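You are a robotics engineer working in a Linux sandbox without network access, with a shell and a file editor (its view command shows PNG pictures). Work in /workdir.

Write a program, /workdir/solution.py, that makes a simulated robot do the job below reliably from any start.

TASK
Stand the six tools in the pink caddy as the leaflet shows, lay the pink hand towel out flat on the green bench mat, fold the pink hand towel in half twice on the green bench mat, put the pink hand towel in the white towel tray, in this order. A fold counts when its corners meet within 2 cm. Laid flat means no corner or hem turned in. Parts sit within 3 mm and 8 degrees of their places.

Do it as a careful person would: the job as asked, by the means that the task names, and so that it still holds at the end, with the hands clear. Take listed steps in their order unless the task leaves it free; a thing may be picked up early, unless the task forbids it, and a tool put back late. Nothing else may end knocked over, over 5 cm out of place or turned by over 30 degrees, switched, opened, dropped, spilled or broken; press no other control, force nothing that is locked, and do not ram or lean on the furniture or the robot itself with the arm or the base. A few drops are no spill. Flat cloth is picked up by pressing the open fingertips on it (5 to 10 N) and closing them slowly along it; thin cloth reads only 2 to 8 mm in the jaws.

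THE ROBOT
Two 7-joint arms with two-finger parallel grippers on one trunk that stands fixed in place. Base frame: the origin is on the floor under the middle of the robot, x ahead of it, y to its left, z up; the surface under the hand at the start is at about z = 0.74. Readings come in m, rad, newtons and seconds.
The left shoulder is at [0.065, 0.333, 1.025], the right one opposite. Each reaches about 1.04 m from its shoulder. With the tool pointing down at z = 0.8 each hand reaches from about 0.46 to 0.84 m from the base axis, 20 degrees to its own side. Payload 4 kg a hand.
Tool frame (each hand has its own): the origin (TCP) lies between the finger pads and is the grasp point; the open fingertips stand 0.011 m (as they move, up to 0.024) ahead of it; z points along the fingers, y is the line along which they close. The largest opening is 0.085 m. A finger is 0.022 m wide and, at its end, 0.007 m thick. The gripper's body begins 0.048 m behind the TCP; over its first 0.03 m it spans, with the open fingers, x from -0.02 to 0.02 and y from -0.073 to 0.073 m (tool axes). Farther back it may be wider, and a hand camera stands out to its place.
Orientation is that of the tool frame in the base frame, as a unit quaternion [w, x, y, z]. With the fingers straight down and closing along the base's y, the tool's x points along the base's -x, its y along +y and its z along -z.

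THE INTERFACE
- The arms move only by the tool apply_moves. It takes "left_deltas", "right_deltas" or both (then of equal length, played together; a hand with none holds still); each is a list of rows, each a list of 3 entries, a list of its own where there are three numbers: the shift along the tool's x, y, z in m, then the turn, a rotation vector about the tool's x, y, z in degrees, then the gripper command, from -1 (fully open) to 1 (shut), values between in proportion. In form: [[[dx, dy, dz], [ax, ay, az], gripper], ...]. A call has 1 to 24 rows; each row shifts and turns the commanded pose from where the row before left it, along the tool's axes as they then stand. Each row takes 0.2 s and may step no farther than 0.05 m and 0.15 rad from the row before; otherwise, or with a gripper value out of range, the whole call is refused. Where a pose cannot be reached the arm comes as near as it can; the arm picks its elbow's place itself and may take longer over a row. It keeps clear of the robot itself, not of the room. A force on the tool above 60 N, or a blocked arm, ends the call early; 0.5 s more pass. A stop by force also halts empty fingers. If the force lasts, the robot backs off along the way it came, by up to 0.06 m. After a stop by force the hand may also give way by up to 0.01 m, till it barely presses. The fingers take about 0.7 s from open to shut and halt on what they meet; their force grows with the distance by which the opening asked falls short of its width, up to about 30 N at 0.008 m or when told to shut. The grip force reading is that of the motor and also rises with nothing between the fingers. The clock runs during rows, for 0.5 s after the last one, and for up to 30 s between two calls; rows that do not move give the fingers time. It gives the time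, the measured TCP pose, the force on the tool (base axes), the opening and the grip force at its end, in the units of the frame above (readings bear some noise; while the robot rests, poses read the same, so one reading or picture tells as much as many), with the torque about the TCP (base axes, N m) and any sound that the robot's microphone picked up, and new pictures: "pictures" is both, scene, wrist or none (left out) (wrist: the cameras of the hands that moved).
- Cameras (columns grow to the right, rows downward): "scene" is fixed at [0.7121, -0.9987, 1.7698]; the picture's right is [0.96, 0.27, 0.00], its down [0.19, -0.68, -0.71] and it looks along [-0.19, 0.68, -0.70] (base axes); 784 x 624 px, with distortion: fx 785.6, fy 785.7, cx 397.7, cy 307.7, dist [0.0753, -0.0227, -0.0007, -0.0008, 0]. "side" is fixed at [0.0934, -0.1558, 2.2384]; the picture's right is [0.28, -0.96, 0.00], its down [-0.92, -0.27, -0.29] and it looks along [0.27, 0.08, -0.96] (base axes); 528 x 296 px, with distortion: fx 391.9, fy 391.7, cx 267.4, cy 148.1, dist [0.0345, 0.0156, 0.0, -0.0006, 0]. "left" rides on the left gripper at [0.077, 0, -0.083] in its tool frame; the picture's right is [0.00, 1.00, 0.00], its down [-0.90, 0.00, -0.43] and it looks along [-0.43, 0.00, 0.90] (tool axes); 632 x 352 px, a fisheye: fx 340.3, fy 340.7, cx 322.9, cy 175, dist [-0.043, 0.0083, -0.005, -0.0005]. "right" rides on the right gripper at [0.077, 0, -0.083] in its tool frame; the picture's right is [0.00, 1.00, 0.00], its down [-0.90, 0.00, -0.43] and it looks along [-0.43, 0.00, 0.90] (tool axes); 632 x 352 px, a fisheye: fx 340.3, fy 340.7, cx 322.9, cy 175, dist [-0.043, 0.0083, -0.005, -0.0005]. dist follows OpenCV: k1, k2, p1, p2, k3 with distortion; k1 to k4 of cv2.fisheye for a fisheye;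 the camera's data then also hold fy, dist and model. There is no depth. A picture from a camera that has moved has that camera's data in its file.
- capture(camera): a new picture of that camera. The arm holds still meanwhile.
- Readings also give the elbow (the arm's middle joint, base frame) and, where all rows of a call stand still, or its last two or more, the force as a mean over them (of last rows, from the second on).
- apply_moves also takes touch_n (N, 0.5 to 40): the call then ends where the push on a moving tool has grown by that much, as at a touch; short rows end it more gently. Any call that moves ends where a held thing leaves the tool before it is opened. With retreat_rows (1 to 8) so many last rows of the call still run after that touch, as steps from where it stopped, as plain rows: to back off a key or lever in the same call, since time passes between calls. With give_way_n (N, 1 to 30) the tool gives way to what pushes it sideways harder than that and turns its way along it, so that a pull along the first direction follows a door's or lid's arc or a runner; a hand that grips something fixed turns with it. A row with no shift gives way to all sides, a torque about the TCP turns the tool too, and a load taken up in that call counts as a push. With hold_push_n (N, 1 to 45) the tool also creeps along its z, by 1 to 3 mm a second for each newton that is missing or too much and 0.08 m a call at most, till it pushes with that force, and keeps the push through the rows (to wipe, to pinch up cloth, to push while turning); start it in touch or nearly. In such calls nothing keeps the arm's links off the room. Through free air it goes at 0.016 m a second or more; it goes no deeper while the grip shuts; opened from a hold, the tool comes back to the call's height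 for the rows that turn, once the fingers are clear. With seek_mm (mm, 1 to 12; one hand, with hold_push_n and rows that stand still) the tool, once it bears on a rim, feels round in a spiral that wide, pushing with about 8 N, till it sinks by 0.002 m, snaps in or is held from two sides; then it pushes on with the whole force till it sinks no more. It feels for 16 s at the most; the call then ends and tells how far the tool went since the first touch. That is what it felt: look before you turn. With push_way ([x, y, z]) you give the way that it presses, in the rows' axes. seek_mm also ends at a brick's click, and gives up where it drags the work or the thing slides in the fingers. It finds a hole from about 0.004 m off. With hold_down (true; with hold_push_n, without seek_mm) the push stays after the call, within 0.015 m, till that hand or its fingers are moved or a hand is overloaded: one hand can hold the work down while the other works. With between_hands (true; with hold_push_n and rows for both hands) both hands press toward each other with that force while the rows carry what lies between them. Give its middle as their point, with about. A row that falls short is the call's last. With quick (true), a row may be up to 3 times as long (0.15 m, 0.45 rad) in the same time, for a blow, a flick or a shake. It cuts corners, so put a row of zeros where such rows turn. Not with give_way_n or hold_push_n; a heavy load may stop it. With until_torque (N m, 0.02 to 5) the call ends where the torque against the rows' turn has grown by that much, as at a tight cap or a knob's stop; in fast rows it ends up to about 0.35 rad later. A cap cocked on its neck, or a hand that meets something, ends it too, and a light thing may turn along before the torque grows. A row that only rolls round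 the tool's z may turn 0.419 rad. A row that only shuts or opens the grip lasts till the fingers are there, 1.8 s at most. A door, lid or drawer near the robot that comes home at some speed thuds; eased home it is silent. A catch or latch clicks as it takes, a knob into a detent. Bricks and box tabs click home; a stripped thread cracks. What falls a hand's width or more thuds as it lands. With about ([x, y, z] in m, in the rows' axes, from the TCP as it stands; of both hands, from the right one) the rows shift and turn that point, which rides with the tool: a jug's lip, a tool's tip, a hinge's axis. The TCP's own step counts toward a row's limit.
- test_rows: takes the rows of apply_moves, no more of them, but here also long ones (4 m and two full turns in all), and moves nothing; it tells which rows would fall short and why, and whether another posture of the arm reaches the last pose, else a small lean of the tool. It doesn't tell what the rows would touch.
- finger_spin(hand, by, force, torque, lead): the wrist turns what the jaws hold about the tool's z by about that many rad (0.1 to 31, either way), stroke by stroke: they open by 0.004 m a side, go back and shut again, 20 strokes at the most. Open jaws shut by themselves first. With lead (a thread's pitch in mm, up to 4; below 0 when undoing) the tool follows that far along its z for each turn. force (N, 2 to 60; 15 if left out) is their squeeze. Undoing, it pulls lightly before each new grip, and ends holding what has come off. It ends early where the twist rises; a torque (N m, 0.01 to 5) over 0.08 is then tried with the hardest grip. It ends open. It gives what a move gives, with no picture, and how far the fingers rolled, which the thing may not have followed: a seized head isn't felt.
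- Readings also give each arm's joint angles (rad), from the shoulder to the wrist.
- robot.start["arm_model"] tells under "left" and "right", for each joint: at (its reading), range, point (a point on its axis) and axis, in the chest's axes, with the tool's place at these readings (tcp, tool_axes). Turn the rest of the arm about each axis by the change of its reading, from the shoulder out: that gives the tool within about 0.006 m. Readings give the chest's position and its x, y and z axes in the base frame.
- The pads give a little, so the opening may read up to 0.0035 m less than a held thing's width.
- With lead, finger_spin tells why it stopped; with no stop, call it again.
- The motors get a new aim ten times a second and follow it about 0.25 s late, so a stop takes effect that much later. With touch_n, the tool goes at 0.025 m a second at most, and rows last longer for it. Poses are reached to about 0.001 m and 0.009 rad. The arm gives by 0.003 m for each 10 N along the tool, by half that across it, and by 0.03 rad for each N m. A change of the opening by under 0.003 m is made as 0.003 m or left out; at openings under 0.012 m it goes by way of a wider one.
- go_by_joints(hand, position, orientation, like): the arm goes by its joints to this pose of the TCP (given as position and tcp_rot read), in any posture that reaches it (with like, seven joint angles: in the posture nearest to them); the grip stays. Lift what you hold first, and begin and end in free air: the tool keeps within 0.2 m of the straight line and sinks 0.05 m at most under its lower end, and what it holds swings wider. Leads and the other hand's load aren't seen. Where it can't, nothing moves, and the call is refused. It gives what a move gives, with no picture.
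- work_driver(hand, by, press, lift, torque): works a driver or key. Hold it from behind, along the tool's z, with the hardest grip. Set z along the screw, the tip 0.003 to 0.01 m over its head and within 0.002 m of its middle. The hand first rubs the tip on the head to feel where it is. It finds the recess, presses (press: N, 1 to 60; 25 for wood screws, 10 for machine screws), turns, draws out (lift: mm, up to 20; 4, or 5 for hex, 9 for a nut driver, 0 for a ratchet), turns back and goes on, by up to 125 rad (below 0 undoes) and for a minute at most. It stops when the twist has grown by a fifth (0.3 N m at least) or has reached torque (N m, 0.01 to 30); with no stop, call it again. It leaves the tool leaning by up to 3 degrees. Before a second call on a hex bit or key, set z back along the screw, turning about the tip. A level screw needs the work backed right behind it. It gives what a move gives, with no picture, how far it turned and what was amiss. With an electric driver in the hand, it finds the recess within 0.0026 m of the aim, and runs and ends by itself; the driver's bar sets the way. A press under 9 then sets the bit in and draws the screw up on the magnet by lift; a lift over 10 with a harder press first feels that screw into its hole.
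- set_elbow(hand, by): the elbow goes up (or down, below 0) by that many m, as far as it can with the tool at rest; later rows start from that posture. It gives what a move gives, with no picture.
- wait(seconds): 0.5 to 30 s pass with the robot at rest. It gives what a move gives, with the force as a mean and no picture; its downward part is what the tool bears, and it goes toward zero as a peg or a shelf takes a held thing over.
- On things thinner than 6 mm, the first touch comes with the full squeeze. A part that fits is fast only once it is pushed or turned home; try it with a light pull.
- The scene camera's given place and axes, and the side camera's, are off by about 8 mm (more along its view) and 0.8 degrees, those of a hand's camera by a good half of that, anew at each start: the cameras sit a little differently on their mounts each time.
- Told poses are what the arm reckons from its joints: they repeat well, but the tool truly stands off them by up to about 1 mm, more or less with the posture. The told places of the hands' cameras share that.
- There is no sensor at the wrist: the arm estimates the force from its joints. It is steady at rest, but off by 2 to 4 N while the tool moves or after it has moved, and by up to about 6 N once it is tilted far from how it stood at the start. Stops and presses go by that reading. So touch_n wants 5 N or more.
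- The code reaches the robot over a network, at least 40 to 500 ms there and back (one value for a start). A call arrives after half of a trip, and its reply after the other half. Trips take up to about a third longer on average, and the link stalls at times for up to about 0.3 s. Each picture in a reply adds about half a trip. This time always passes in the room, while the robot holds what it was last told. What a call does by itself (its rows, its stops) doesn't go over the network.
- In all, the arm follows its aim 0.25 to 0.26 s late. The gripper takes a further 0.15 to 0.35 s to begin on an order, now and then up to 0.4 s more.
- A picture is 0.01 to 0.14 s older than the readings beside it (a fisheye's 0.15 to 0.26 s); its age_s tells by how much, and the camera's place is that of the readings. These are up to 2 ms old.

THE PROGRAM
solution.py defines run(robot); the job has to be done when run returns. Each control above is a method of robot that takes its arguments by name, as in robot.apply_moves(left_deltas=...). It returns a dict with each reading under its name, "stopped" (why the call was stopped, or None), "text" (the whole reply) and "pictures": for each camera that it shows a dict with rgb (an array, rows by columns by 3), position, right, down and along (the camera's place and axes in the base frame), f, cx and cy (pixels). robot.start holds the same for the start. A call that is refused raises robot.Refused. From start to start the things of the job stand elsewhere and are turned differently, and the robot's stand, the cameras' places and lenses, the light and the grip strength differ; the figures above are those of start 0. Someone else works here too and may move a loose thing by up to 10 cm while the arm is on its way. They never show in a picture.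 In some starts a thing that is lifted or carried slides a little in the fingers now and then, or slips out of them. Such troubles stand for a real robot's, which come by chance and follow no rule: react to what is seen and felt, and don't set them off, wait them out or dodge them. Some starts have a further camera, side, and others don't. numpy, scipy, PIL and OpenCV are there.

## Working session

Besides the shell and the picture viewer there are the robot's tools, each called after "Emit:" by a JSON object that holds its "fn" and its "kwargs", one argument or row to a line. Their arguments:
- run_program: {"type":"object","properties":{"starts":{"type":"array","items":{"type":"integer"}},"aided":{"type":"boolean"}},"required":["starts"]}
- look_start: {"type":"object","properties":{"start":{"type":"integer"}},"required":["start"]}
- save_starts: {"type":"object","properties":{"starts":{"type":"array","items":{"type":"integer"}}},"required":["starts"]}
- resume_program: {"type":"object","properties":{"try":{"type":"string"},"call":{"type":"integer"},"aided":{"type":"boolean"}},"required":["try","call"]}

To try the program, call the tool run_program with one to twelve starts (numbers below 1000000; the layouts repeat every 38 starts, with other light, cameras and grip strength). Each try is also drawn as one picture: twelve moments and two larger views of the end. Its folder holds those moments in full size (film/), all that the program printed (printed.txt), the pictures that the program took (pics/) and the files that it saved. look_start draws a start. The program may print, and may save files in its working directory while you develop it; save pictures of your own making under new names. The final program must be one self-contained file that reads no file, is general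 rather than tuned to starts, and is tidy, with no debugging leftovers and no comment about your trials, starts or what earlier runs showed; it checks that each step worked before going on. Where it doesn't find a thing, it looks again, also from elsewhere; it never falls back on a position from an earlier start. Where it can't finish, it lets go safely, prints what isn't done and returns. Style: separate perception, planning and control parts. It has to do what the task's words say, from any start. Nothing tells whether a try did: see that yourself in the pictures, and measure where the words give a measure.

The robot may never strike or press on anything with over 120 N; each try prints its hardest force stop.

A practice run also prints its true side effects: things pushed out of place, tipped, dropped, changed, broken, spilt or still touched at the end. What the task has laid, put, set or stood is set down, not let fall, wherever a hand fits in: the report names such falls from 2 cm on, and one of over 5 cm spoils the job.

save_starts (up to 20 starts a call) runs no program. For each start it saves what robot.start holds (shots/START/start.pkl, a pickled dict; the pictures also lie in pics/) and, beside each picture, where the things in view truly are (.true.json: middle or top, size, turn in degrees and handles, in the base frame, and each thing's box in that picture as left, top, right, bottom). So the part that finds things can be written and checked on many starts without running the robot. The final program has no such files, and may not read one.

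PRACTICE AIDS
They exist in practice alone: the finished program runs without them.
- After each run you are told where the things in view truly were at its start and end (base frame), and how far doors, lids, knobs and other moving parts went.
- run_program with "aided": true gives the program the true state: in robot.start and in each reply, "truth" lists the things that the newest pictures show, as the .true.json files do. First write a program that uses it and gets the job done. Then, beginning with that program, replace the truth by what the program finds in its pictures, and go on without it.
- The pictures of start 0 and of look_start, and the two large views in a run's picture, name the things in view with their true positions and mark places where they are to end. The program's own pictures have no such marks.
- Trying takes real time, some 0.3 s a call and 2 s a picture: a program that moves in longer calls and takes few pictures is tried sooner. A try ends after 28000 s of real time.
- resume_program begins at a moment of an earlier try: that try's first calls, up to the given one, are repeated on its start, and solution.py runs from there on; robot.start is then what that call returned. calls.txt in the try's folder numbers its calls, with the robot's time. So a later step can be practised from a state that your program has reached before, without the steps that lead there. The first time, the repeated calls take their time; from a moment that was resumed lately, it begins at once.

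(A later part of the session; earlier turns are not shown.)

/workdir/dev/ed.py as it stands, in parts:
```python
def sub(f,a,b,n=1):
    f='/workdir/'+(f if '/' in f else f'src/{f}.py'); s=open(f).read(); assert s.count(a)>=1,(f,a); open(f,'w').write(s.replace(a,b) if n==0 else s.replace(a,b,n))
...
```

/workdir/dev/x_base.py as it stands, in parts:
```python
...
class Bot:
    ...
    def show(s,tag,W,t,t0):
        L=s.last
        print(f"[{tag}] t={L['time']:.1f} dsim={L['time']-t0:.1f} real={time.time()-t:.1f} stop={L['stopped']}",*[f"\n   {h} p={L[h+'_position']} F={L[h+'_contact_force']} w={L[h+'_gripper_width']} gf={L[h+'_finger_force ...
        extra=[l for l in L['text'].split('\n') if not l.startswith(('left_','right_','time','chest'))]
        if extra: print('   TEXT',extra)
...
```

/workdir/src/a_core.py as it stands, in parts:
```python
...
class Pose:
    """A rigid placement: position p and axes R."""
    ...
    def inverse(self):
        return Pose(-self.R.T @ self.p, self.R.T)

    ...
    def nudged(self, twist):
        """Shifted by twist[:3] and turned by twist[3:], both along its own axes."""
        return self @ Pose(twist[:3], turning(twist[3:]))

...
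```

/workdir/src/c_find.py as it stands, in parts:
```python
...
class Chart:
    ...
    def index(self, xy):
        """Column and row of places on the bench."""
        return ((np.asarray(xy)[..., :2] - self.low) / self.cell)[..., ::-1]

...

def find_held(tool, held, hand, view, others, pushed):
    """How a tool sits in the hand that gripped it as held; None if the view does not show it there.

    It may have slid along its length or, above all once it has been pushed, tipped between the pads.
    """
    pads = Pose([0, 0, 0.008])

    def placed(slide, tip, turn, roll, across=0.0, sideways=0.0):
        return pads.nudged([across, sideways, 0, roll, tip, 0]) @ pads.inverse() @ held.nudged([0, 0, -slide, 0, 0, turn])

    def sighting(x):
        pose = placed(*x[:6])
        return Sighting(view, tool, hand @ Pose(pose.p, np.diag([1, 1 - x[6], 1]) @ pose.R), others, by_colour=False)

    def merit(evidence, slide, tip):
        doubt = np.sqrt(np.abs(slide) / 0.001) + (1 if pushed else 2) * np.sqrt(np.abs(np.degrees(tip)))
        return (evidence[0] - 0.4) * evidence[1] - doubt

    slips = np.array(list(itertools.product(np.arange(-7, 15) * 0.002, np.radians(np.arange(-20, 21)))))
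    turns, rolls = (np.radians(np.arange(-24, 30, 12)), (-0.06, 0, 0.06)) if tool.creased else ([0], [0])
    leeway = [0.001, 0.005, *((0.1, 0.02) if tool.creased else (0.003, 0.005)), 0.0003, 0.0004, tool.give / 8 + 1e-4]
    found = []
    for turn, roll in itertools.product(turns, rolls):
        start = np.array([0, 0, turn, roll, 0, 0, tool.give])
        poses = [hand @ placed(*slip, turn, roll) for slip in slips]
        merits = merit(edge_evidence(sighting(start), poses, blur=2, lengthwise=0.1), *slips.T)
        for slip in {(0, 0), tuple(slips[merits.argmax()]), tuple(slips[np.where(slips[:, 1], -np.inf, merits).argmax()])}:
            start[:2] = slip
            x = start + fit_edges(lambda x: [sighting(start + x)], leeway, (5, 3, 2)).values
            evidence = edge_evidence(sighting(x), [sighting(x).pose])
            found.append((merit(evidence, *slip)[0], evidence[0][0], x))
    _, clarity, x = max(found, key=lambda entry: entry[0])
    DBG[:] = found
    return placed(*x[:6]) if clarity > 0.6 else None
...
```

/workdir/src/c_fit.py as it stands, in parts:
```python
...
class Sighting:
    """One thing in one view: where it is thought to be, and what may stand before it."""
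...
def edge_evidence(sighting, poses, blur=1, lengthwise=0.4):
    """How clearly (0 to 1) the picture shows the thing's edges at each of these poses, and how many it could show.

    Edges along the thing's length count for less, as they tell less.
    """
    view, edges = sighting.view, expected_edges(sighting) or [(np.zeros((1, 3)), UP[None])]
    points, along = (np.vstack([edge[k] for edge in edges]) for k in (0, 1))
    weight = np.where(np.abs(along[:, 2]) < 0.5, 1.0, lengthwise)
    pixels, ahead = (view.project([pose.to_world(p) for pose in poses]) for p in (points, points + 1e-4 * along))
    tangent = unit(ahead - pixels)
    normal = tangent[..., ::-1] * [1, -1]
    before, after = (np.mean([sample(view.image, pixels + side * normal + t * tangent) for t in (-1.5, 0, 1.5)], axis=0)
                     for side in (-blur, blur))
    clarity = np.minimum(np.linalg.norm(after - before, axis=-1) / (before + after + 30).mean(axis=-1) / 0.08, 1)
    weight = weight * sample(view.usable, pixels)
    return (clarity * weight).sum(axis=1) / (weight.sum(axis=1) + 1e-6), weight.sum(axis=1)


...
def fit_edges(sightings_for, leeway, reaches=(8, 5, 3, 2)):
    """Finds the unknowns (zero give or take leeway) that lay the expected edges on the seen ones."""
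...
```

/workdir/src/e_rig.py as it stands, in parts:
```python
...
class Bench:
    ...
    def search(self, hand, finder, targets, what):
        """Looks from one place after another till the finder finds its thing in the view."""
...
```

```bash
cd /workdir; cat > /tmp/e1.py <<'EOF'
exec(open('/workdir/dev/ed.py').read())
s=open('/workdir/src/c_find.py').read()
i=s.index('def find_held(')
s=s[:i]+'''def find_held(tool, held, hand, view, others, pushed):
    """How a tool sits in the hand, where it last sat as held; None if the view does not show it there.

    It may have slid along its length or, above all once it has been pushed, tipped between the pads.
    """
    pads = Pose([0, 0, 0.008])

    def placed(slide, tip, turn, roll, across=0.0, sideways=0.0):
        in_pads = pads.nudged([across, sideways, 0, roll, tip, 0]) @ pads.inverse()
        return in_pads @ held.nudged([0, 0, -slide, 0, 0, turn])

    def sighting(x):
        pose = placed(*x[:6])
        return Sighting(view, tool, hand @ Pose(pose.p, np.diag([1, 1 - x[6], 1]) @ pose.R), others, by_colour=False)

    slides, tips = np.outer(np.arange(-7, 15), [0.002, 0]), np.outer(np.arange(-20, 21), [0, math.radians(1)])
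    kinds = [(np.zeros((1, 2)), 0.0), (slides, 0.075 if pushed else 0.025), (tips, 0.025 if pushed else 0.075)]
    turns, rolls = (np.radians(np.arange(-24, 30, 12)), (-0.06, 0, 0.06)) if tool.creased else ([0], [0])
    leeway = [0.002, 0.015, *((0.1, 0.02) if tool.creased else (0.003, 0.005)), 0.0003, 0.0004, tool.give / 8 + 1e-4]
    found = []
    for turn, roll, (slips, doubt) in itertools.product(turns, rolls, kinds):
        start = np.array([0, 0, turn, roll, 0, 0, tool.give])
        poses = [hand @ placed(*slip, turn, roll) for slip in slips]
        start[:2] = slips[edge_evidence(sighting(start), poses, blur=2, lengthwise=0.1).argmax()]
        x = start + fit_edges(lambda x: [sighting(start + x)], leeway, (5, 3, 2)).values
        clarity = edge_evidence(sighting(x), [sighting(x).pose])[0]
        found.append((clarity - doubt, clarity, x))
    _, clarity, x = max(found, key=lambda entry: entry[0])
    DBG[:] = found
    return placed(*x[:6]) if clarity > 0.6 else None
DBG = []
'''
open('/workdir/src/c_find.py','w').write(s)
sub('c_fit','''"""How clearly (0 to 1) the picture shows the thing's edges at each of these poses, and how many it could show.''','''"""How clearly (0 to 1) the picture shows the thing's edges at each of these poses.''')
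sub('c_fit','''    return (clarity * weight).sum(axis=1) / (weight.sum(axis=1) + 1e-6), weight.sum(axis=1)''','''    return (clarity * weight).sum(axis=1) / (weight.sum(axis=1) + 2)''')
EOF
cat dev/ed.py; python3 /tmp/e1.py; cat dev/lib.py | head -20
for n in bottle block; do echo $n; timeout 200 python3 dev/t32.py $n '068_*' 1; echo; done
```

```text
def sub(f,a,b,n=1):
    f='/workdir/'+(f if '/' in f else f'src/{f}.py'); s=open(f).read(); assert s.count(a)>=1,(f,a); open(f,'w').write(s.replace(a,b) if n==0 else s.replace(a,b,n))
def cut(f,a,b,new):
    f='/workdir/'+(f if '/' in f else f'src/{f}.py'); s=open(f).read(); i=s.index(a); j=s.index(b,i) if b else len(s); open(f,'w').write(s[:i]+new+s[j:])
import json,glob,pickle,sys,os,time
sys.path.insert(0,'/workdir/dev')
for _f in open('/workdir/dev/parts.txt').read().split(): exec(compile(open(f'/workdir/src/{_f}.py').read(),_f,'exec'))
from mont import mont,load
from tab import truth
np.set_printoptions(precision=4,suppress=True,linewidth=200)
def rundir(run): return glob.glob(f'/workdir/runs/{run}')[0]
def readpic(f):
    d=json.load(open(f[:-4]+'.json')); d['rgb']=cv2.imread(f)[...,::-1].copy(); d['file']=f; return d
def pic(run,name): return readpic(f'{rundir(run)}/pics/{name}.png')
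def pics(run,cam): return [readpic(f) for f in sorted(glob.glob(f'{rundir(run)}/pics/*_{cam}.png'))]
def ortho(v,o,ax,ay,w,h,res):
    g=np.array(o)+np.arange(w)[None,:,None]*res*np.array(ax)+np.arange(h)[:,None,None]*res*np.array(ay)
    uv=v.project(g).astype(np.float32); return cv2.remap(v.rgb,uv[...,0],uv[...,1],cv2.INTER_LINEAR)
def save(ims,cols=1,name='v'):
    if not isinstance(ims,list): ims=[ims]
    cv2.imwrite(f'/workdir/view/{name}.png',mont([i[...,::-1] for i in ims],cols))
bottle
117/d029 -0,0 -0,0 -0,0 -0,0 -0,1 -0,-0 | 117/d032 -0,0 -0,0 -0,-0 -0,-0 -2,4 1,-2 | 117/d037 -0,0 -0,0 -0,0 -0,0 -1,1 -9,-5 | 117/d039 2,-2 0,-0 -0,0 -0,0 -0,1 1,-2 | 117/d044 -0,0 -0,0 -0,0 -0,0 -1,1 -9,-6 | 117/d046 1,-2 -0,0 -0,0 -0,-0 -0,0 1,-2 | 118/d030 -0,0 -0,0 0,0 0,-0 -30,-3 0,-1 | 118/d032 -0,0 0,-0 -0,0 -0,0 -31,-3 3,-2 | 119/d028 -0,0 -0,0 -0,0 -0,0 -2,3 0,-0 | 119/d030 -0,0 0,-0 -1,1 0,-0 -1,1 5,-2 | 121/d028 -0,0 -0,0 -0,0 -0,0 -22,-2 1,-1 | 121/d030 -0,-0 0,-0 -0,-0 -0,-0 -22,-2 3,-3 | 126/d026 -0,0 -0,0 0,-0 0,0 -1,2 1,-1 | 126/d028 -0,0 -0,0 0,-1 0,-1 -0,1 5,-3 | 127/d028 0,-0 0,0 -0,0 -0,-0 -1,3 0,-0 | 127/d030 -0,0 -0,0 -1,0 -1,0 -2,4 6,-3 | 129/d028 -0,0 -0,0 -0,-0 -0,0 -0,1 1,-2 | 129/d030 -0,0 0,-0 2,1 2,0 -1,3 3,-2 | 136/d028 0,-1 -0,0 -0,0 -0,0 -32,-4 0,-1 | 136/d030 -0,0 0,-0 -0,0 -0,0 -2,3 6,-3 | 137/d045 -0,1 -0,0 0,-0 0,-0 -2,8 None | 137/d047 -1,3 -1,1 -1,1 -1,1 -2,7 None | 138/d026 -0,0 -0,0 -0,0 -0,0 -22,0 0,-0 | 138/d028 -0,-0 -0,0 -0,0 -0,0 -10,5 3,-2 | 140/d030 -0,0 -0,0 -1,0 1,-0 -2,3 0,-0 | 140/d032 -0,0 -0,0 -1,0 -1,0 -2,4 8,-4 | 141/d028 -0,0 -0,0 0,0 0,0 -9,4 0,-0 | 141/d030 -0,0 -0,0 -0,0 -0,0 -2,4 7,-4 | 
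block
118/d049 -0,0 -0,0 -0,0 -0,0 -2,4 1,-2 | 118/d051 -0,0 -0,0 5,0 5,0 4,3 11,-14 | 119/d047 -0,-0 -0,0 -0,-0 -0,-0 -2,5 1,-2 | 119/d049 -0,-0 -0,0 -0,0 5,0 4,3 11,-14 | 121/d047 -0,-0 -0,-0 -0,-0 -0,-0 -1,3 1,-2 | 121/d049 -0,0 -0,0 4,0 4,0 3,3 -8,-2 | 126/d045 -0,0 -0,0 -0,0 -0,0 -1,2 33,-10 | 126/d047 -0,0 -0,0 5,0 5,0 4,3 11,-14 | 127/d046 -0,0 -0,0 -0,0 -0,0 -12,28 35,-10 | 127/d048 -0,-0 -0,0 -0,-0 6,0 -12,28 18,20 | 129/d047 -0,-0 -0,0 -0,-0 -0,-0 -11,25 1,-2 | 129/d049 -1,15 -0,-0 -0,-0 5,0 4,4 11,-14 | 136/d046 -0,0 -0,-0 -0,-0 -0,-0 -2,4 16,-1 | 136/d048 0,0 0,0 -0,-0 5,0 -2,4 -8,-2 | 137/d064 -0,0 -0,0 -0,0 -0,0 -12,31 1,-3 | 137/d066 0,-1 0,-1 5,-1 5,-1 -1,3 -8,-4 | 138/d045 0,-0 -0,0 -0,0 -0,0 -1,4 8,-20 | 138/d047 1,-4 0,0 0,0 4,-1 -1,4 8,-5 | 140/d049 -0,0 -0,-0 -0,-0 -0,-0 -1,3 2,-3 | 140/d051 -0,0 -0,0 6,0 4,0 -12,27 36,-11 | 141/d047 -0,-0 -0,0 -0,-0 -0,-0 -1,3 1,-3 | 141/d049 0,-0 -0,0 4,0 4,0 3,3 None | 
```

```bash
cd /workdir; for n in bottle block file stick pen; do echo $n; timeout 200 python3 dev/t32.py $n '068_*' | awk '{printf "%s\n",$0}' | sed 's/  */ /g; s/\. / /g' | cut -c1-90 | paste - - ; done
```

```text
bottle
117/d029 fit [0.7 0.3 0.9] x [-1 -1 0 0 -0 -0 0.] cl 0.91 t 0 y -4.8 0.1s	117/d032 fit [ 0.2 0.7 -0.6] x [ 0 -1 0 0 -0 -0 0.] cl 0.92 t 11 y -4.8 0.1s
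117/d037 fit [ 0.3 0.5 -0.6] x [ 1 -0 0 0 -0 -1 0.] cl 0.95 t 11 y -4.5 0.1s	117/d039 fit [ 0.7 0 -0.6] x [ 1 -0 -0 0 -0 -0 0.] cl 0.91 t 11 y -4.5 0.1s
117/d044 fit [ 1.1 -0.1 -0.5] x [ 0 -0 0 0 -0 -0 -0.] cl 0.95 t 11 y -4.4 0.1s	117/d046 fit [ 0.4 0.1 -0.4] x [ 1 -1 0 0 -0 -0 0.] cl 0.90 t 11 y -4.4 0.1s
118/d030 fit [ 1.6 -0.1 0.6] x [-1 -0 -0 -0 -0 1 0.] cl 0.87 t 0 y -8.3 0.1s	118/d032 fit [1.5 0.4 0.9] x [-1 -0 0 -0 -0 1 -0.] cl 0.85 t 0 y -8.3 0.1s
119/d028 fit [0.8 0.1 0.5] x [-0 -1 0 0 -0 -0 0.] cl 0.88 t 0 y 2.5 0.1s	119/d030 fit [ 1.3 -0.2 1.2] x [-1 -0 -0 -0 0 0 -0.] cl 0.89 t 0 y 2.5 0.1s
121/d028 fit [-0.2 -0.6 0.4] x [-0 -0 -0 0 -0 -0 -0.] cl 0.89 t 0 y -0.3 0.1s	121/d030 fit [ 0.6 -0.2 0.8] x [-1 -0 -0 0 -0 -0 -0.] cl 0.86 t 0 y -0.3 0.1s
126/d026 fit [-0.2 -0 -0.5] x [-0 -1 -0 0 -0 0 -0.] cl 0.92 t 0 y -1.1 0.1s	126/d028 fit [-0.6 -0.3 -0.4] x [ 0 -0 -0 -0 -0 0 -0.] cl 0.92 t 0 y -1.1 0.1s
127/d028 fit [ 0.1 -0.8 -0.9] x [ 1 -0 -0 -0 -0 0 0.] cl 0.88 t 0 y -0.1 0.1s	127/d030 fit [ 0.1 -0.9 -0.8] x [-0 0 0 -0 -0 1 -0.] cl 0.85 t 0 y 0.0 0.1s
129/d028 fit [ 1.5 -0.7 -0.2] x [ 2 0 -0 -0 0 0 -0.] cl 0.92 t 0 y -11.7 0.1s	129/d030 fit [ 0.9 -0.6 0.1] x [ 3 -0 -0 -0 -0 1 -0.] cl 0.87 t 0 y -11.7 0.1s
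136/d028 fit [ 0.2 -0.5 0.8] x [-1 -1 -0 -0 -0 1 0.] cl 0.90 t 0 y -14.6 0.1s	136/d030 fit [-0.4 -0.1 3.2] x [-2 -1 -0 -0 -0 0 0.] cl 0.85 t 0 y -14.6 0.1s
137/d045 fit [ 1.8 -0.2 0.3] x [-0 -2 -0 0 -0 -0 0.] cl 0.87 t 1 y 7.4 0.1s	137/d047 fit [ 1.1 -0.4 0.8] x [-0 -1 -0 -0 -0 -0 0.] cl 0.86 t 1 y 7.4 0.1s
138/d026 fit [-0 -0.9 -0 ] x [-0 -1 -0 -0 -0 0 0.] cl 0.84 t 0 y -3.0 0.1s	138/d028 fit [-0.2 -0.5 0 ] x [-0 -0 -0 -0 -0 0 -0.] cl 0.89 t 0 y -3.5 0.1s
140/d030 fit [1 0.2 0.1] x [-0 -1 -0 0 -0 0 0.] cl 0.94 t 1 y -13.3 0.1s	140/d032 fit [ 0.5 -0.6 0.2] x [-1 -1 -0 -0 -0 0 0.] cl 0.88 t 1 y -13.3 0.1s
141/d028 fit [ 0.8 -0.1 0.2] x [-1 -1 -0 -0 -0 0 0.] cl 0.84 t 0 y 1.4 0.1s	141/d030 fit [0.8 0.3 0.1] x [-1 -0 -0 -0 -0 0 0.] cl 0.88 t 0 y 1.4 0.1s
block
118/d049 fit [ 0.7 -0.2 -1.7] x [ 1 -1 0 0 -0 -0 21.] cl 0.94 t 0 y -0.3 0.1s	118/d051 fit [0.3 0.1 0.8] x [-1 -0 0 0 -0 -0 21.] cl 0.96 t 0 y -0.3 0.1s
119/d047 fit [-0.9 -0.3 1 ] x [-1 -0 0 -0 -0 0 19.] cl 0.96 t 0 y 0.5 0.1s	119/d049 fit [-0.9 -0.9 1.4] x [-1 -1 0 0 -0 0 19.] cl 0.96 t 0 y 0.6 0.1s
121/d047 fit [ 0.2 -0.6 1.3] x [-1 -1 -0 -0 -0 0 21.] cl 0.96 t 0 y -0.5 0.1s	121/d049 fit [ 0.3 -0.7 0.9] x [-1 -0 -0 0 -0 0 20.] cl 0.96 t 0 y -0.4 0.1s
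126/d045 fit [ 1.3 -0.7 -0.3] x [ 0 -1 -0 0 -0 -0 19.] cl 0.96 t 1 y -0.3 0.1s	126/d047 fit [ 1.3 -0.2 0 ] x [-0 -0 -0 -0 -0 -0 19.] cl 0.96 t 0 y -0.1 0.1s
127/d046 fit [-0.6 1.3 1.4] x [ 0 -1 -0 -0 -0 0 21.] cl 0.96 t 0 y -0.2 0.1s	127/d048 fit [-0.3 0.3 0.9] x [-2 -0 0 0 -0 -0 20.] cl 0.95 t 0 y -0.2 0.1s
129/d047 fit [ 1.4 -0.7 0.4] x [-1 -0 -0 -0 -0 0 19.] cl 0.96 t 0 y 0.1 0.1s	129/d049 fit [ 0.7 -0.7 1 ] x [-1 -0 -0 -0 0 1 14.] cl 0.92 t 0 y 0.6 0.1s
136/d046 fit [-0.3 -0.3 0.8] x [-1 -0 -0 -0 -0 1 16.] cl 0.96 t 0 y 0.4 0.1s	136/d048 fit [-0.6 -0.5 1.2] x [ 2 0 -0 -0 0 1 16.] cl 0.96 t 0 y 0.4 0.1s
137/d064 fit [ 0.7 -0.9 0.9] x [-1 -1 -0 -0 -0 1 18.] cl 0.96 t 1 y -0.1 0.1s	137/d066 fit [ 1 -0.3 0.5] x [-1 -1 -0 -0 -0 0 17.] cl 0.94 t 0 y -0.1 0.1s
138/d045 fit [1.2 0.6 0.4] x [-1 0 0 0 -0 -1 19.] cl 0.96 t 0 y 0.4 0.1s	138/d047 fit [0.1 0.7 0.7] x [-0 0 0 0 -0 -0 19.] cl 0.95 t 0 y 0.4 0.1s
140/d049 fit [-0 -0.2 0.4] x [-0 -1 -0 -0 -0 1 21.] cl 0.96 t 0 y 0.8 0.1s	140/d051 fit [ 0.1 -0.6 0.7] x [-1 -1 -0 -0 -0 1 20.] cl 0.96 t 0 y 0.2 0.1s
141/d047 fit [0.7 0.2 0.4] x [-1 -0 0 0 -0 -0 20.] cl 0.96 t 0 y 0.3 0.1s	141/d049 fit [0 0.4 0.3] x [-1 -0 0 0 -0 -0 19.] cl 0.96 t 0 y 0.6 0.1s
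file
118/d096 fit [-1.3 -0.1 3.1] x [-4 -1 -0 0 -0 1 0.] cl 0.94 t 0 y 0.1 0.1s	118/d098 fit [-0.6 -0.6 4 ] x [-5 -0 0 -0 -0 1 -0.] cl 0.87 t 0 y 0.1 0.1s
119/d091 fit [-2.9 -0.2 4.8] x [-6 -1 -0 0 -0 0 0.] cl 0.95 t 0 y 0.1 0.1s	119/d093 fit [-3.3 -0.4 -0.4] x [-0 -0 -0 0 -0 -0 0.] cl 0.89 t 0 y -0.4 0.1s
121/d158 fit [-0.2 -0.4 -1.4] x [-0 0 -0 -0 -0 -0 -0.] cl 0.92 t 0 y -0.3 0.1s	121/d160 fit [-0.5 -0.5 0.2] x [-0 -1 0 0 -0 0 0.] cl 0.92 t 0 y -0.3 0.1s
126/d099 fit [ 1.4 -0.6 -0.4] x [-0 -0 0 0 -0 -0 0.] cl 0.94 t 0 y -0.4 0.1s	126/d101 fit [ 1.2 -0.6 -0.6] x [ 0 -0 -0 0 0 -0 -0.] cl 0.88 t 0 y -0.3 0.1s
127/d117 fit [-2.7 -1.5 6.1] x [-7 -1 -0 -0 -0 1 0.] cl 0.95 t 0 y 0.0 0.1s	127/d119 fit [-1.5 -1.8 5.5] x [-6 -0 -0 0 -0 1 0.] cl 0.88 t 0 y 0.1 0.1s
129/d110 fit [0.1 0.3 0 ] x [-1 -0 0 -0 -0 -1 0.] cl 0.96 t 1 y 0.3 0.1s	129/d112 fit [-0 -0 0.8] x [ 0 -0 0 -0 -0 -1 -0.] cl 0.96 t 0 y 0.3 0.1s
137/d108 fit [-1 -0.4 2.8] x [-3 -1 0 0 -0 0 0.] cl 0.96 t 0 y -0.0 0.1s	137/d110 fit [-1.1 -0.3 4.3] x [-4 -0 -0 -0 -0 0 -0.] cl 0.87 t 0 y -0.0 0.1s
138/d091 fit [-0.3 -0.3 0.3] x [-1 -1 -0 -0 -0 1 0.] cl 0.93 t 0 y -0.4 0.1s	138/d093 fit [-0.4 -0.2 -0.4] x [ 0 -0 0 0 0 1 0.] cl 0.89 t 0 y -0.4 0.1s
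140/d140 fit [ 0.2 -0.4 -0.2] x [-0 -0 -0 -0 -0 1 0.] cl 0.92 t 1 y -0.2 0.1s	140/d142 fit [ 0.3 -0.2 -0.3] x [-0 -0 -0 -0 -0 1 0.] cl 0.95 t 1 y -0.2 0.1s
141/d093 fit [-2.7 -0.7 0.4] x [ 1 0 -0 0 0 -0 0.] cl 0.91 t 0 y 0.5 0.1s	141/d095 fit [-2.4 0.2 5.4] x [-5 -0 0 -0 -0 -0 -0.] cl 0.94 t 0 y 0.5 0.1s
stick
118/d115 fit [0.4 0.1 0.6] x [-1 -0 0 -0 -0 0 -0.] cl 0.95 t 1 y 0.1 0.1s	118/d117 fit [ 1.3 -0.3 0.3] x [-1 -1 0 -0 -0 1 0.] cl 0.92 t 1 y 0.1 0.1s
119/d109 fit [-0.6 -0.5 0.3] x [-0 -0 0 -0 -0 -0 -0.] cl 0.94 t 1 y 0.4 0.1s	119/d111 fit [-1 -0.5 1 ] x [-1 -0 0 -0 -0 0 -0.] cl 0.90 t 0 y -0.2 0.1s
121/d176 fit [0.7 0.2 0.4] x [-1 -0 0 0 -0 -0 -0.] cl 0.94 t 1 y -0.4 0.1s	121/d178 fit [ 0.2 -0.2 0.5] x [-0 -0 0 0 0 -0 -0.] cl 0.89 t 1 y -0.4 0.1s
126/d117 fit [-0.6 -0.1 -0.6] x [-1 -0 -0 -0 -0 1 -0.] cl 0.92 t 0 y -0.2 0.1s	126/d119 fit [-1.3 -0.4 -0.4] x [ 0 -0 0 -0 -0 0 0.] cl 0.94 t 0 y -0.2 0.1s
127/d136 fit [-0.4 -1.1 0.4] x [-1 -0 -0 -0 -0 0 -0.] cl 0.89 t 1 y 0.0 0.1s	127/d138 fit [ 0.4 -1.5 0.6] x [-0 -0 -0 -0 -0 0 -0.] cl 0.92 t 1 y 0.0 0.1s
129/d128 fit [ 0.1 -0.1 -0.3] x [-0 -0 0 0 -0 0 -0.] cl 0.95 t 0 y 0.3 0.1s	129/d130 fit [ 0.1 0.1 -0.1] x [ 0 0 0 0 0 -0 -0.] cl 0.95 t 0 y 0.2 0.1s
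137/d126 fit [ 1.2 0.3 -2.3] x [2 0 0 0 0 0 0.] cl 0.91 t 1 y -0.4 0.1s	137/d128 fit [ 0.7 0.2 -0.8] x [ 1 1 0 0 0 -0 -0.] cl 0.82 t 1 y -0.4 0.1s
138/d109 fit [ 0.6 0.6 -0.3] x [ 0 0 -0 0 0 -0 -0.] cl 0.96 t 1 y 0.3 0.1s	138/d111 fit [ 1.1 0.1 -0.9] x [ 0 -0 0 0 -0 -0 0.] cl 0.94 t 1 y 0.2 0.1s
140/d158 fit [ 0.9 0.3 -0.2] x [ 0 -0 0 0 0 -0 -0.] cl 0.96 t 1 y -0.5 0.1s	140/d160 fit [ 0.5 -0.3 -0.1] x [-0 -0 0 -0 -0 0 -0.] cl 0.94 t 1 y -0.5 0.1s
141/d112 fit [-0.4 -0.5 -0.2] x [-1 -0 0 -0 -0 0 -0.] cl 0.93 t 0 y -0.7 0.1s	141/d114 fit [ 0.4 -0.7 -0.8] x [ 1 0 0 -0 0 0 -0.] cl 0.95 t 0 y -0.7 0.1s
pen
118/d133 fit [ 0.1 0.3 -0.5] x [ 0 1 -0 0 0 0 -0.] cl 0.96 t 0 y 0.8 0.1s	118/d135 fit [-0.2 0.9 0.2] x [ 0 1 -0 0 0 1 -0.] cl 0.96 t 0 y 0.8 0.1s
119/d141 fit [ 2.6 0.3 -0.6] x [ 0 1 -0 -0 0 0 -0.] cl 0.93 t 1 y 0.2 0.1s	119/d143 fit [1.4 0.4 0.2] x [ 1 1 -0 -0 0 0 -0.] cl 0.92 t 1 y 0.2 0.1s
121/d223 fit [-1 -2.4 2.8] x [-3 1 -0 0 0 0 -0.] cl 0.91 t 1 y 0.5 0.1s	121/d225 fit [ 0.2 -2.6 0.1] x [ 0 0 -0 -0 0 -0 0.] cl 0.87 t 1 y 0.5 0.1s
126/d135 fit [ 0.4 -3.1 1.2] x [-2 -1 0 -0 -0 -0 -0.] cl 0.94 t 1 y -0.3 0.1s	126/d137 fit [ 0.4 -3.2 0.9] x [-1 0 -0 -0 -0 0 -0.] cl 0.95 t 1 y -0.3 0.1s
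127/d154 fit [ 0.3 -0.4 -1.7] x [ 1 1 -0 -0 0 0 -0.] cl 0.94 t 1 y -0.1 0.1s	127/d156 fit [ 0.4 -0.7 -2.1] x [ 2 1 -0 0 0 0 0.] cl 0.95 t 1 y -0.1 0.2s
129/d146 fit [ 1.6 -3.1 -1.3] x [ 1 1 -0 0 0 0 -0.] cl 0.96 t 1 y -0.2 0.1s	129/d148 fit [ 1.4 -3 -1.6] x [ 1 1 -0 -0 0 1 -0.] cl 0.94 t 1 y -0.2 0.1s
137/d144 fit [-0 0.6 -1.8] x [ 2 1 -0 -0 0 0 -0.] cl 0.96 t 0 y 0.1 0.1s	137/d146 fit [ 0.6 0 -1.2] x [ 1 1 -0 0 0 0 -0.] cl 0.96 t 0 y 0.5 0.1s
138/d127 fit [ 2.6 0.3 -0.1] x [-0 1 0 -0 0 -0 -0.] cl 0.91 t 0 y -0.5 0.1s	138/d129 fit [2.8 0.3 0.1] x [ 1 0 0 -0 0 -0 -0.] cl 0.82 t 0 y -0.5 0.1s
140/d176 fit [ 2.4 -0.8 -1.2] x [ 1 0 -0 0 0 0 -0.] cl 0.95 t 1 y 0.4 0.1s	140/d178 fit [ 0.9 -1.3 1 ] x [-0 -0 0 -0 -0 0 -0.] cl 0.93 t 1 y -0.1 0.1s
141/d130 fit [ 2.9 0.6 -0.4] x [-0 1 -0 0 0 1 -0.] cl 0.96 t 0 y 0.1 0.1s	141/d132 fit [ 2.7 0.2 -0.4] x [ 1 0 -0 0 0 0 -0.] cl 0.96 t 0 y 0.1 0.1s
141/d137 fit [3.9 0.5 0.1] x [ 0 0 -0 -0 0 0 -0.] cl 0.94 t 1 y -0.4 0.1s	141/d139 fit [ 3.6 0.6 -0.7] x [ 0 1 -0 -0 0 0 -0.] cl 0.96 t 1 y -0.4 0.1s
141/d144 fit [ 3.6 0.5 -0.5] x [ 1 -0 -0 -0 -0 0 -0.] cl 0.96 t 1 y 0.1 0.1s	141/d146 fit [3.4 1 0.3] x [-0 -0 -0 -0 0 0 -0.] cl 0.91 t 1 y 0.1 0.1s
```

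```bash
cd /workdir; timeout 300 python3 dev/t32.py brush '068_*' | sed 's/  */ /g; s/\. / /g' | cut -c1-100 | paste - -
```

```text
118/d068 fit [-0 -1.2 0.2] x [-1 -1 -1 0 -0 1 -0.] cl 0.92 t 0 y -0.1 2.0s	118/d070 fit [ 0 -0.6 0.5] x [-1 -1 -1 0 -0 1 -0.] cl 0.92 t 0 y -0.1 2.1s
119/d065 fit [-1.3 -0.3 -0.8] x [ 0 -1 -0 -0 0 0 -0.] cl 0.91 t 0 y 0.4 2.2s	119/d067 fit [-1.6 0.1 -0.6] x [-0 -0 -0 0 -0 0 -0.] cl 0.92 t 0 y 0.4 2.1s
121/d077 fit [ 0.1 -0.5 -0.2] x [ 1 -1 -8 2 0 1 -0.] cl 0.91 t 1 y -7.6 2.2s	121/d079 fit [ 0.5 -0.5 -1.7] x [ 3 -1 -9 1 0 1 -0.] cl 0.91 t 1 y -7.6 2.1s
121/d093 fit [ 0.4 -0.5 1.4] x [-1 -1 -7 3 -0 1 -0.] cl 0.85 t 4 y -7.6 2.1s	121/d095 fit [-0.4 -0.7 -1.1] x [ 2 -1 -7 3 -0 1 0.] cl 0.89 t 4 y -8.3 2.1s
121/d109 fit [-0.9 -1 0.4] x [ 1 -1 -6 3 -0 0 0.] cl 0.82 t 5 y -7.6 2.1s	121/d111 fit [-1 -0.6 0.9] x [ 1 -0 -6 3 0 0 0.] cl 0.85 t 4 y -7.7 1.7s
121/d140 fit [ 2 0 -0.3] x [-1 -0 -3 -1 -0 0 -0.] cl 0.85 t 2 y -0.3 2.1s	121/d142 fit [ 1.6 -0 -1.2] x [-1 1 -3 -1 0 0 -0.] cl 0.91 t 2 y -0.3 1.9s
126/d073 fit [ 0.4 -0.6 0.1] x [-1 0 -3 -0 0 -0 -0.] cl 0.87 t 0 y -3.1 1.8s	126/d075 fit [ 0.2 -0.5 -0.4] x [-0 0 -3 -0 0 0 -0.] cl 0.86 t 0 y -3.1 1.8s
127/d089 fit [-1.6 0.4 -0 ] x [-0 -1 0 0 0 1 -0.] cl 0.93 t 0 y 0.9 1.9s	127/d091 fit [-2.4 -0.1 1.7] x [-2 0 0 0 -0 0 0.] cl 0.94 t 0 y 0.9 1.9s
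129/d065 fit [ 0.3 0.2 -0.3] x [ -1 -0 -31 0 0 0 -0.] cl 0.91 t 0 y 28.2 2.0s	129/d067 fit [ 0.6 -0.2 -0.6] x [ -0 -1 -31 0 0 -0 -0.] cl 0.90 t 0 y 28.2 2.0s
129/d081 fit [0.3 0.7 0.6] x [-1 -6 30 0 0 -0 -0.] cl 0.90 t 5 y 29.7 2.2s	129/d084 fit [-1 0.1 2.8] x [ -3 -3 -29 1 -0 -0 0.] cl 0.92 t 2 y 29.9 2.2s
136/d064 fit [ 0.1 -0.4 0.4] x [-1 0 24 2 -0 -0 -0.] cl 0.91 t 2 y 24.4 2.1s	136/d066 fit [ 0.1 -0.9 -0.5] x [ 1 0 24 2 0 0 -0.] cl 0.92 t 3 y 24.4 2.1s
136/d081 fit [ 6.5 -2.1 -8.1] x [ 1 -21 -28 5 -0 0 0.] cl 0.79 t 13 y 22.5 2.0s	136/d084 fit [ 4.6 -5.7 -8.9] x [ 0 -18 18 1 0 0 -0.] cl 0.68 t 12 y 23.0 1.8s
137/d082 fit [ 0.2 -0.5 0.3] x [-1 0 -3 -0 0 0 -0.] cl 0.84 t 0 y -3.5 1.7s	137/d084 fit [ 0.7 -0.1 -1 ] x [ 1 1 -3 -0 0 0 -0.] cl 0.82 t 0 y -3.5 1.7s
138/d063 fit [-0.4 0.5 2 ] x [-2 -0 1 0 0 0 -0.] cl 0.90 t 0 y 1.3 1.7s	138/d065 fit [-1.3 0.1 2.3] x [-3 1 2 1 0 0 0.] cl 0.78 t 0 y 1.3 1.7s
140/d080 fit [ 0.1 -0.7 0.8] x [ 1 -0 0 1 0 0 -0.] cl 0.92 t 1 y -0.5 1.7s	140/d082 fit [ 0.2 -0.5 1 ] x [ 0 -0 0 1 0 -0 -0.] cl 0.91 t 1 y -0.4 1.9s
141/d065 fit [-0.2 0.3 0.8] x [ 1 -0 -0 -1 0 -0 -0.] cl 0.92 t 1 y -0.3 2.1s	141/d067 fit [0.1 0.5 0.3] x [ 1 -0 -1 -1 0 -0 -0.] cl 0.91 t 1 y -0.3 2.0s
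```

```bash
cd /workdir; grep -h "track parts board" runs/068_*/log.txt | python3 -c "
import sys,re,numpy as np
E=[]
for l in sys.stdin:
    m=re.search(r'board (\d+) / (\d+) \[.*?\] \[(.*?)\] yaw (\S+) .*TRUE \[(.*?)\] yaw (\S+)',l)
    if not m: continue
    p=np.array(m[3].split(),float); t=np.array(m[5].split(','),float)
    E.append([int(m[1]),int(m[2]),*(p-t)[:2]*1e3,(float(m[4])-float(m[6])+180)%360-180])
E=np.array(E); np.set_printoptions(precision=1,suppress=True); print(len(E)); print(E[E[:,1]>30][::3])
"; grep -h "track glass" runs/068_start1{19,27,41}/log.txt | cut -c1-200 | tail -24
```

```text
70
[[144.  154.   -0.2   0.3  -0.2]
 [161.  186.    0.6   0.6  -0.1]
 [281.  319.    0.4  -0.5   0.3]
 [178.  183.    0.2   1.   -0.2]
 [275.  318.    1.5   0.7  -0.1]
 [141.  185.   -0.5   0.4   0.1]
 [175.  246.   -1.3  -0.5   0. ]
 [163.  165.   -0.2   1.   -0.2]
 [188.  214.   -0.3  -0.1  -0.3]
 [138.  138.    1.8   0.5  -0.1]
 [ 97.   98.    1.4   0.4   0.1]
 [228.  243.    2.    0.4  -0.1]
 [164.  166.   -0.3  -0.4   0. ]
 [236.  241.   -1.4   0.4  -0.1]
 [145.  156.    0.1  -0.5   0. ]
 [ 89.  101.   -1.4   2.5   0.6]
 [156.  158.    0.   -0.6  -0.2]
 [168.  171.    0.1   0.4   0.1]
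 [155.  159.    0.3  -0.4  -0.2]
 [168.  203.    1.3  -1.2   0.1]
 [198.  218.    1.   -1.6   0. ]
 [134.  156.   -0.6  -0.5  -0.4]
 [158.  159.   -0.4  -0.4  -0.3]]
  73.6   153 track glass nail file 0 / 0 [0. 0. 0.] [0.5718 0.1606 0.744 ] yaw -92.2 z [0. 0. 1.] TRUE [0.571, 0.16, 0.806] yaw -92.0 tilt 0 z [0.744, 0.869]
 111.5   231 track glass nail file 83 / 124 [ 0.4  0.4 -0.1] [0.5722 0.161  0.744 ] yaw -92.2 z [0. 0. 1.] TRUE [0.571, 0.16, 0.806] yaw -92.0 tilt 0 z [0.744, 0.869]
 144.3   302 track glass nail file 40 / 60 [ 0.6  0.1 -0.5] [0.5724 0.1607 0.744 ] yaw -92.3 z [0. 0. 1.] TRUE [0.571, 0.16, 0.806] yaw -92.0 tilt 0 z [0.744, 0.869]
 212.6   442 track glass nail file 96 / 127 [0.2 1.9 3.2] [0.5722 0.1625 0.744 ] yaw -92.0 z [0. 0. 1.] TRUE [0.571, 0.16, 0.806] yaw -92.0 tilt 0 z [0.744, 0.869]
 216.0   448 track glass nail file 92 / 127 [-0.1  0.6 -1.8] [0.5721 0.1631 0.744 ] yaw -92.1 z [0. 0. 1.] TRUE [0.571, 0.16, 0.806] yaw -92.0 tilt 0 z [0.744, 0.869]
 242.2   508 track glass nail file 42 / 106 [-0.9  1.1 12. ] [0.7247 0.2846 0.752 ] yaw 70.1 z [0. 0. 1.] TRUE [0.724, 0.282, 0.815] yaw -110.0 tilt 1 z [0.752, 0.877]
  67.8   133 track glass nail file 97 / 121 [0.6 1.7 1.7] [0.4363 0.1782 0.744 ] yaw -101.8 z [0. 0. 1.] TRUE [0.434, 0.176, 0.806] yaw -102.0 tilt 0 z [0.744, 0.869]
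 102.1   216 track glass nail file 57 / 68 [-0.  -0.1 -1.9] [0.4356 0.1764 0.744 ] yaw -102.1 z [0. 0. 1.] TRUE [0.434, 0.176, 0.806] yaw -102.0 tilt 0 z [0.744, 0.869]
 241.1   510 track glass nail file 77 / 104 [ 0.5 -0.   1.9] [0.4359 0.1765 0.744 ] yaw -101.9 z [0. 0. 1.] TRUE [0.434, 0.176, 0.806] yaw -102.0 tilt 0 z [0.744, 0.869]
 303.9   633 track glass nail file 96 / 127 [ 1.1  1.9 -2.6] [0.4364 0.1784 0.744 ] yaw -102.1 z [0. 0. 1.] TRUE [0.434, 0.176, 0.806] yaw -102.0 tilt 0 z [0.744, 0.869]
 307.0   640 track glass nail file 89 / 126 [-0.4  0.3  3.5] [0.436  0.1788 0.744 ] yaw -101.9 z [0. 0. 1.] TRUE [0.434, 0.176, 0.806] yaw -102.0 tilt 0 z [0.744, 0.869]
 338.8   717 track glass nail file 52 / 98 [-2.6  0.2  1.8] [0.6676 0.1774 0.752 ] yaw 129.1 z [0. 0. 1.] TRUE [0.668, 0.175, 0.815] yaw -51.0 tilt 1 z [0.752, 0.877]
  68.0   144 track glass nail file 97 / 125 [ 1.1 -0.3  9.4] [0.3633 0.2982 0.744 ] yaw -87.9 z [0. 0. 1.] TRUE [0.363, 0.299, 0.806] yaw -88.0 tilt 0 z [0.744, 0.869]
 107.0   226 track glass nail file 88 / 124 [0.7 0.3 1.9] [0.3629 0.2988 0.744 ] yaw -88.4 z [0. 0. 1.] TRUE [0.363, 0.299, 0.806] yaw -88.0 tilt 0 z [0.744, 0.869]
 154.6   331 track glass nail file 46 / 63 [ 1.1  0.  -0.6] [0.3633 0.2985 0.744 ] yaw -88.5 z [0. 0. 1.] TRUE [0.363, 0.299, 0.806] yaw -88.0 tilt 0 z [0.744, 0.869]
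 225.4   470 track glass nail file 98 / 127 [-0.4  1.7  1.2] [0.3626 0.3006 0.744 ] yaw -88.5 z [0. 0. 1.] TRUE [0.363, 0.299, 0.806] yaw -88.0 tilt 0 z [0.744, 0.869]
 228.8   476 track glass nail file 85 / 127 [ 0.3  1.4 -6.9] [0.3629 0.302  0.744 ] yaw -88.9 z [0. 0. 1.] TRUE [0.363, 0.299, 0.806] yaw -88.0 tilt 0 z [0.744, 0.869]
 272.8   591 track glass nail file 67 / 106 [ -2.1  -1.1 -11.6] [0.5286 0.4737 0.752 ] yaw -20.1 z [0. 0. 1.] TRUE [0.532, 0.473, 0.815] yaw -19.0 tilt 0 z [0.752, 0.877]
```

```bash
cd /workdir; grep -B6 "something has been moved" runs/068_start12{1,6,7}/log.txt | grep -v "#" | cut -c1-220
```

```text
runs/068_start121/log.txt- 150.8   316 track shine block 91 / 98 [ 0.5 -0.3 -0.6] [0.6886 0.502  0.752 ] yaw -103.8 z [0. 0. 1.] TRUE [0.689, 0.502, 0.797] yaw 166.0 tilt 0 z [0.752, 0.842]
runs/068_start121/log.txt- 150.8   316 plan dusting brush (Grip(turn=180, pitch=0, height=0.07), 120)
runs/068_start121/log.txt- 155.3   326 track parts board 141 / 185 [-0.1  1.1  3.8] [0.5075 0.4104 0.74  ] yaw -89.9 z [0. 0. 1.] TRUE [0.508, 0.41, 0.752] yaw -90.0 tilt 0 z [0.74, 0.764]
runs/068_start121/log.txt- 155.3   326 track dusting brush 65 / 303 [-0.   0.3  5.5] [0.56   0.4521 0.74  ] yaw 18.7 z [0. 0. 1.] TRUE [0.56, 0.452, 0.789] yaw 18.0 tilt 0 z [0.74, 0.839]
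runs/068_start121/log.txt: 155.3   326 SETBACK something has been moved
--
runs/068_start126/log.txt- 165.7   313 track shine block 81 / 98 [ 0.2 -0.1 -0.9] [0.5639 0.533  0.752 ] yaw -59.9 z [0. 0. 1.] TRUE [0.564, 0.532, 0.797] yaw -60.0 tilt 0 z [0.752, 0.842]
runs/068_start126/log.txt- 165.7   313 plan dusting brush (Grip(turn=0, pitch=0, height=0.07), 60)
runs/068_start126/log.txt- 179.8   336 track parts board 209 / 232 [ 0.   0.  -2.2] [0.4274 0.5174 0.74  ] yaw -88.3 z [0. 0. 1.] TRUE [0.428, 0.517, 0.752] yaw -88.0 tilt 0 z [0.74, 0.764]
runs/068_start126/log.txt- 179.8   336 track dusting brush 53 / 305 [ 0.1  0.9 -0. ] [0.3518 0.41   0.74  ] yaw -2.2 z [0. 0. 1.] TRUE [0.352, 0.409, 0.789] yaw 175.0 tilt 0 z [0.74, 0.839]
runs/068_start126/log.txt: 179.8   336 SETBACK something has been moved
--
runs/068_start127/log.txt- 148.6   329 track shine block 92 / 98 [-1.9  1.8  9.2] [0.693  0.1474 0.752 ] yaw 129.2 z [0. 0. 1.] TRUE [0.692, 0.147, 0.797] yaw 40.0 tilt 0 z [0.752, 0.842]
runs/068_start127/log.txt- 148.6   329 plan dusting brush (Grip(turn=0, pitch=0, height=0.07), 240)
runs/068_start127/log.txt- 156.7   345 track parts board 226 / 232 [-0.3  0.4  0.5] [0.4483 0.2375 0.74  ] yaw -102.0 z [0. 0. 1.] TRUE [0.447, 0.237, 0.752] yaw -102.0 tilt 0 z [0.74, 0.764]
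runs/068_start127/log.txt- 156.7   345 track dusting brush 64 / 302 [-0.8 -1.   0.1] [0.4247 0.399  0.74  ] yaw 23.1 z [0. 0. 1.] TRUE [0.424, 0.398, 0.789] yaw -122.0 tilt 0 z [0.74, 0.839]
runs/068_start127/log.txt: 156.7   345 SETBACK something has been moved
--
runs/068_start127/log.txt- 187.7   409 find corrector pen [0.4518 0.2574 0.744 ] yaw -102.2 z [0. 0. 1.] TRUE [0.453, 0.256, 0.8] yaw -102.0 tilt 0 z [0.744, 0.856]
runs/068_start127/log.txt- 187.7   410 plan dusting brush (Grip(turn=0, pitch=0, height=0.07), 300)
runs/068_start127/log.txt- 202.5   434 track parts board 97 / 98 [-0.3  0.5  3.7] [0.4484 0.2374 0.74  ] yaw -101.9 z [0. 0. 1.] TRUE [0.447, 0.237, 0.752] yaw -102.0 tilt 0 z [0.74, 0.764]
runs/068_start127/log.txt- 202.5   434 track dusting brush 73 / 302 [-0.7 -1.3  1.4] [0.4248 0.399  0.74  ] yaw 56.9 z [0. 0. 1.] TRUE [0.424, 0.398, 0.789] yaw -122.0 tilt 0 z [0.74, 0.839]
runs/068_start127/log.txt: 202.5   434 SETBACK something has been moved
```

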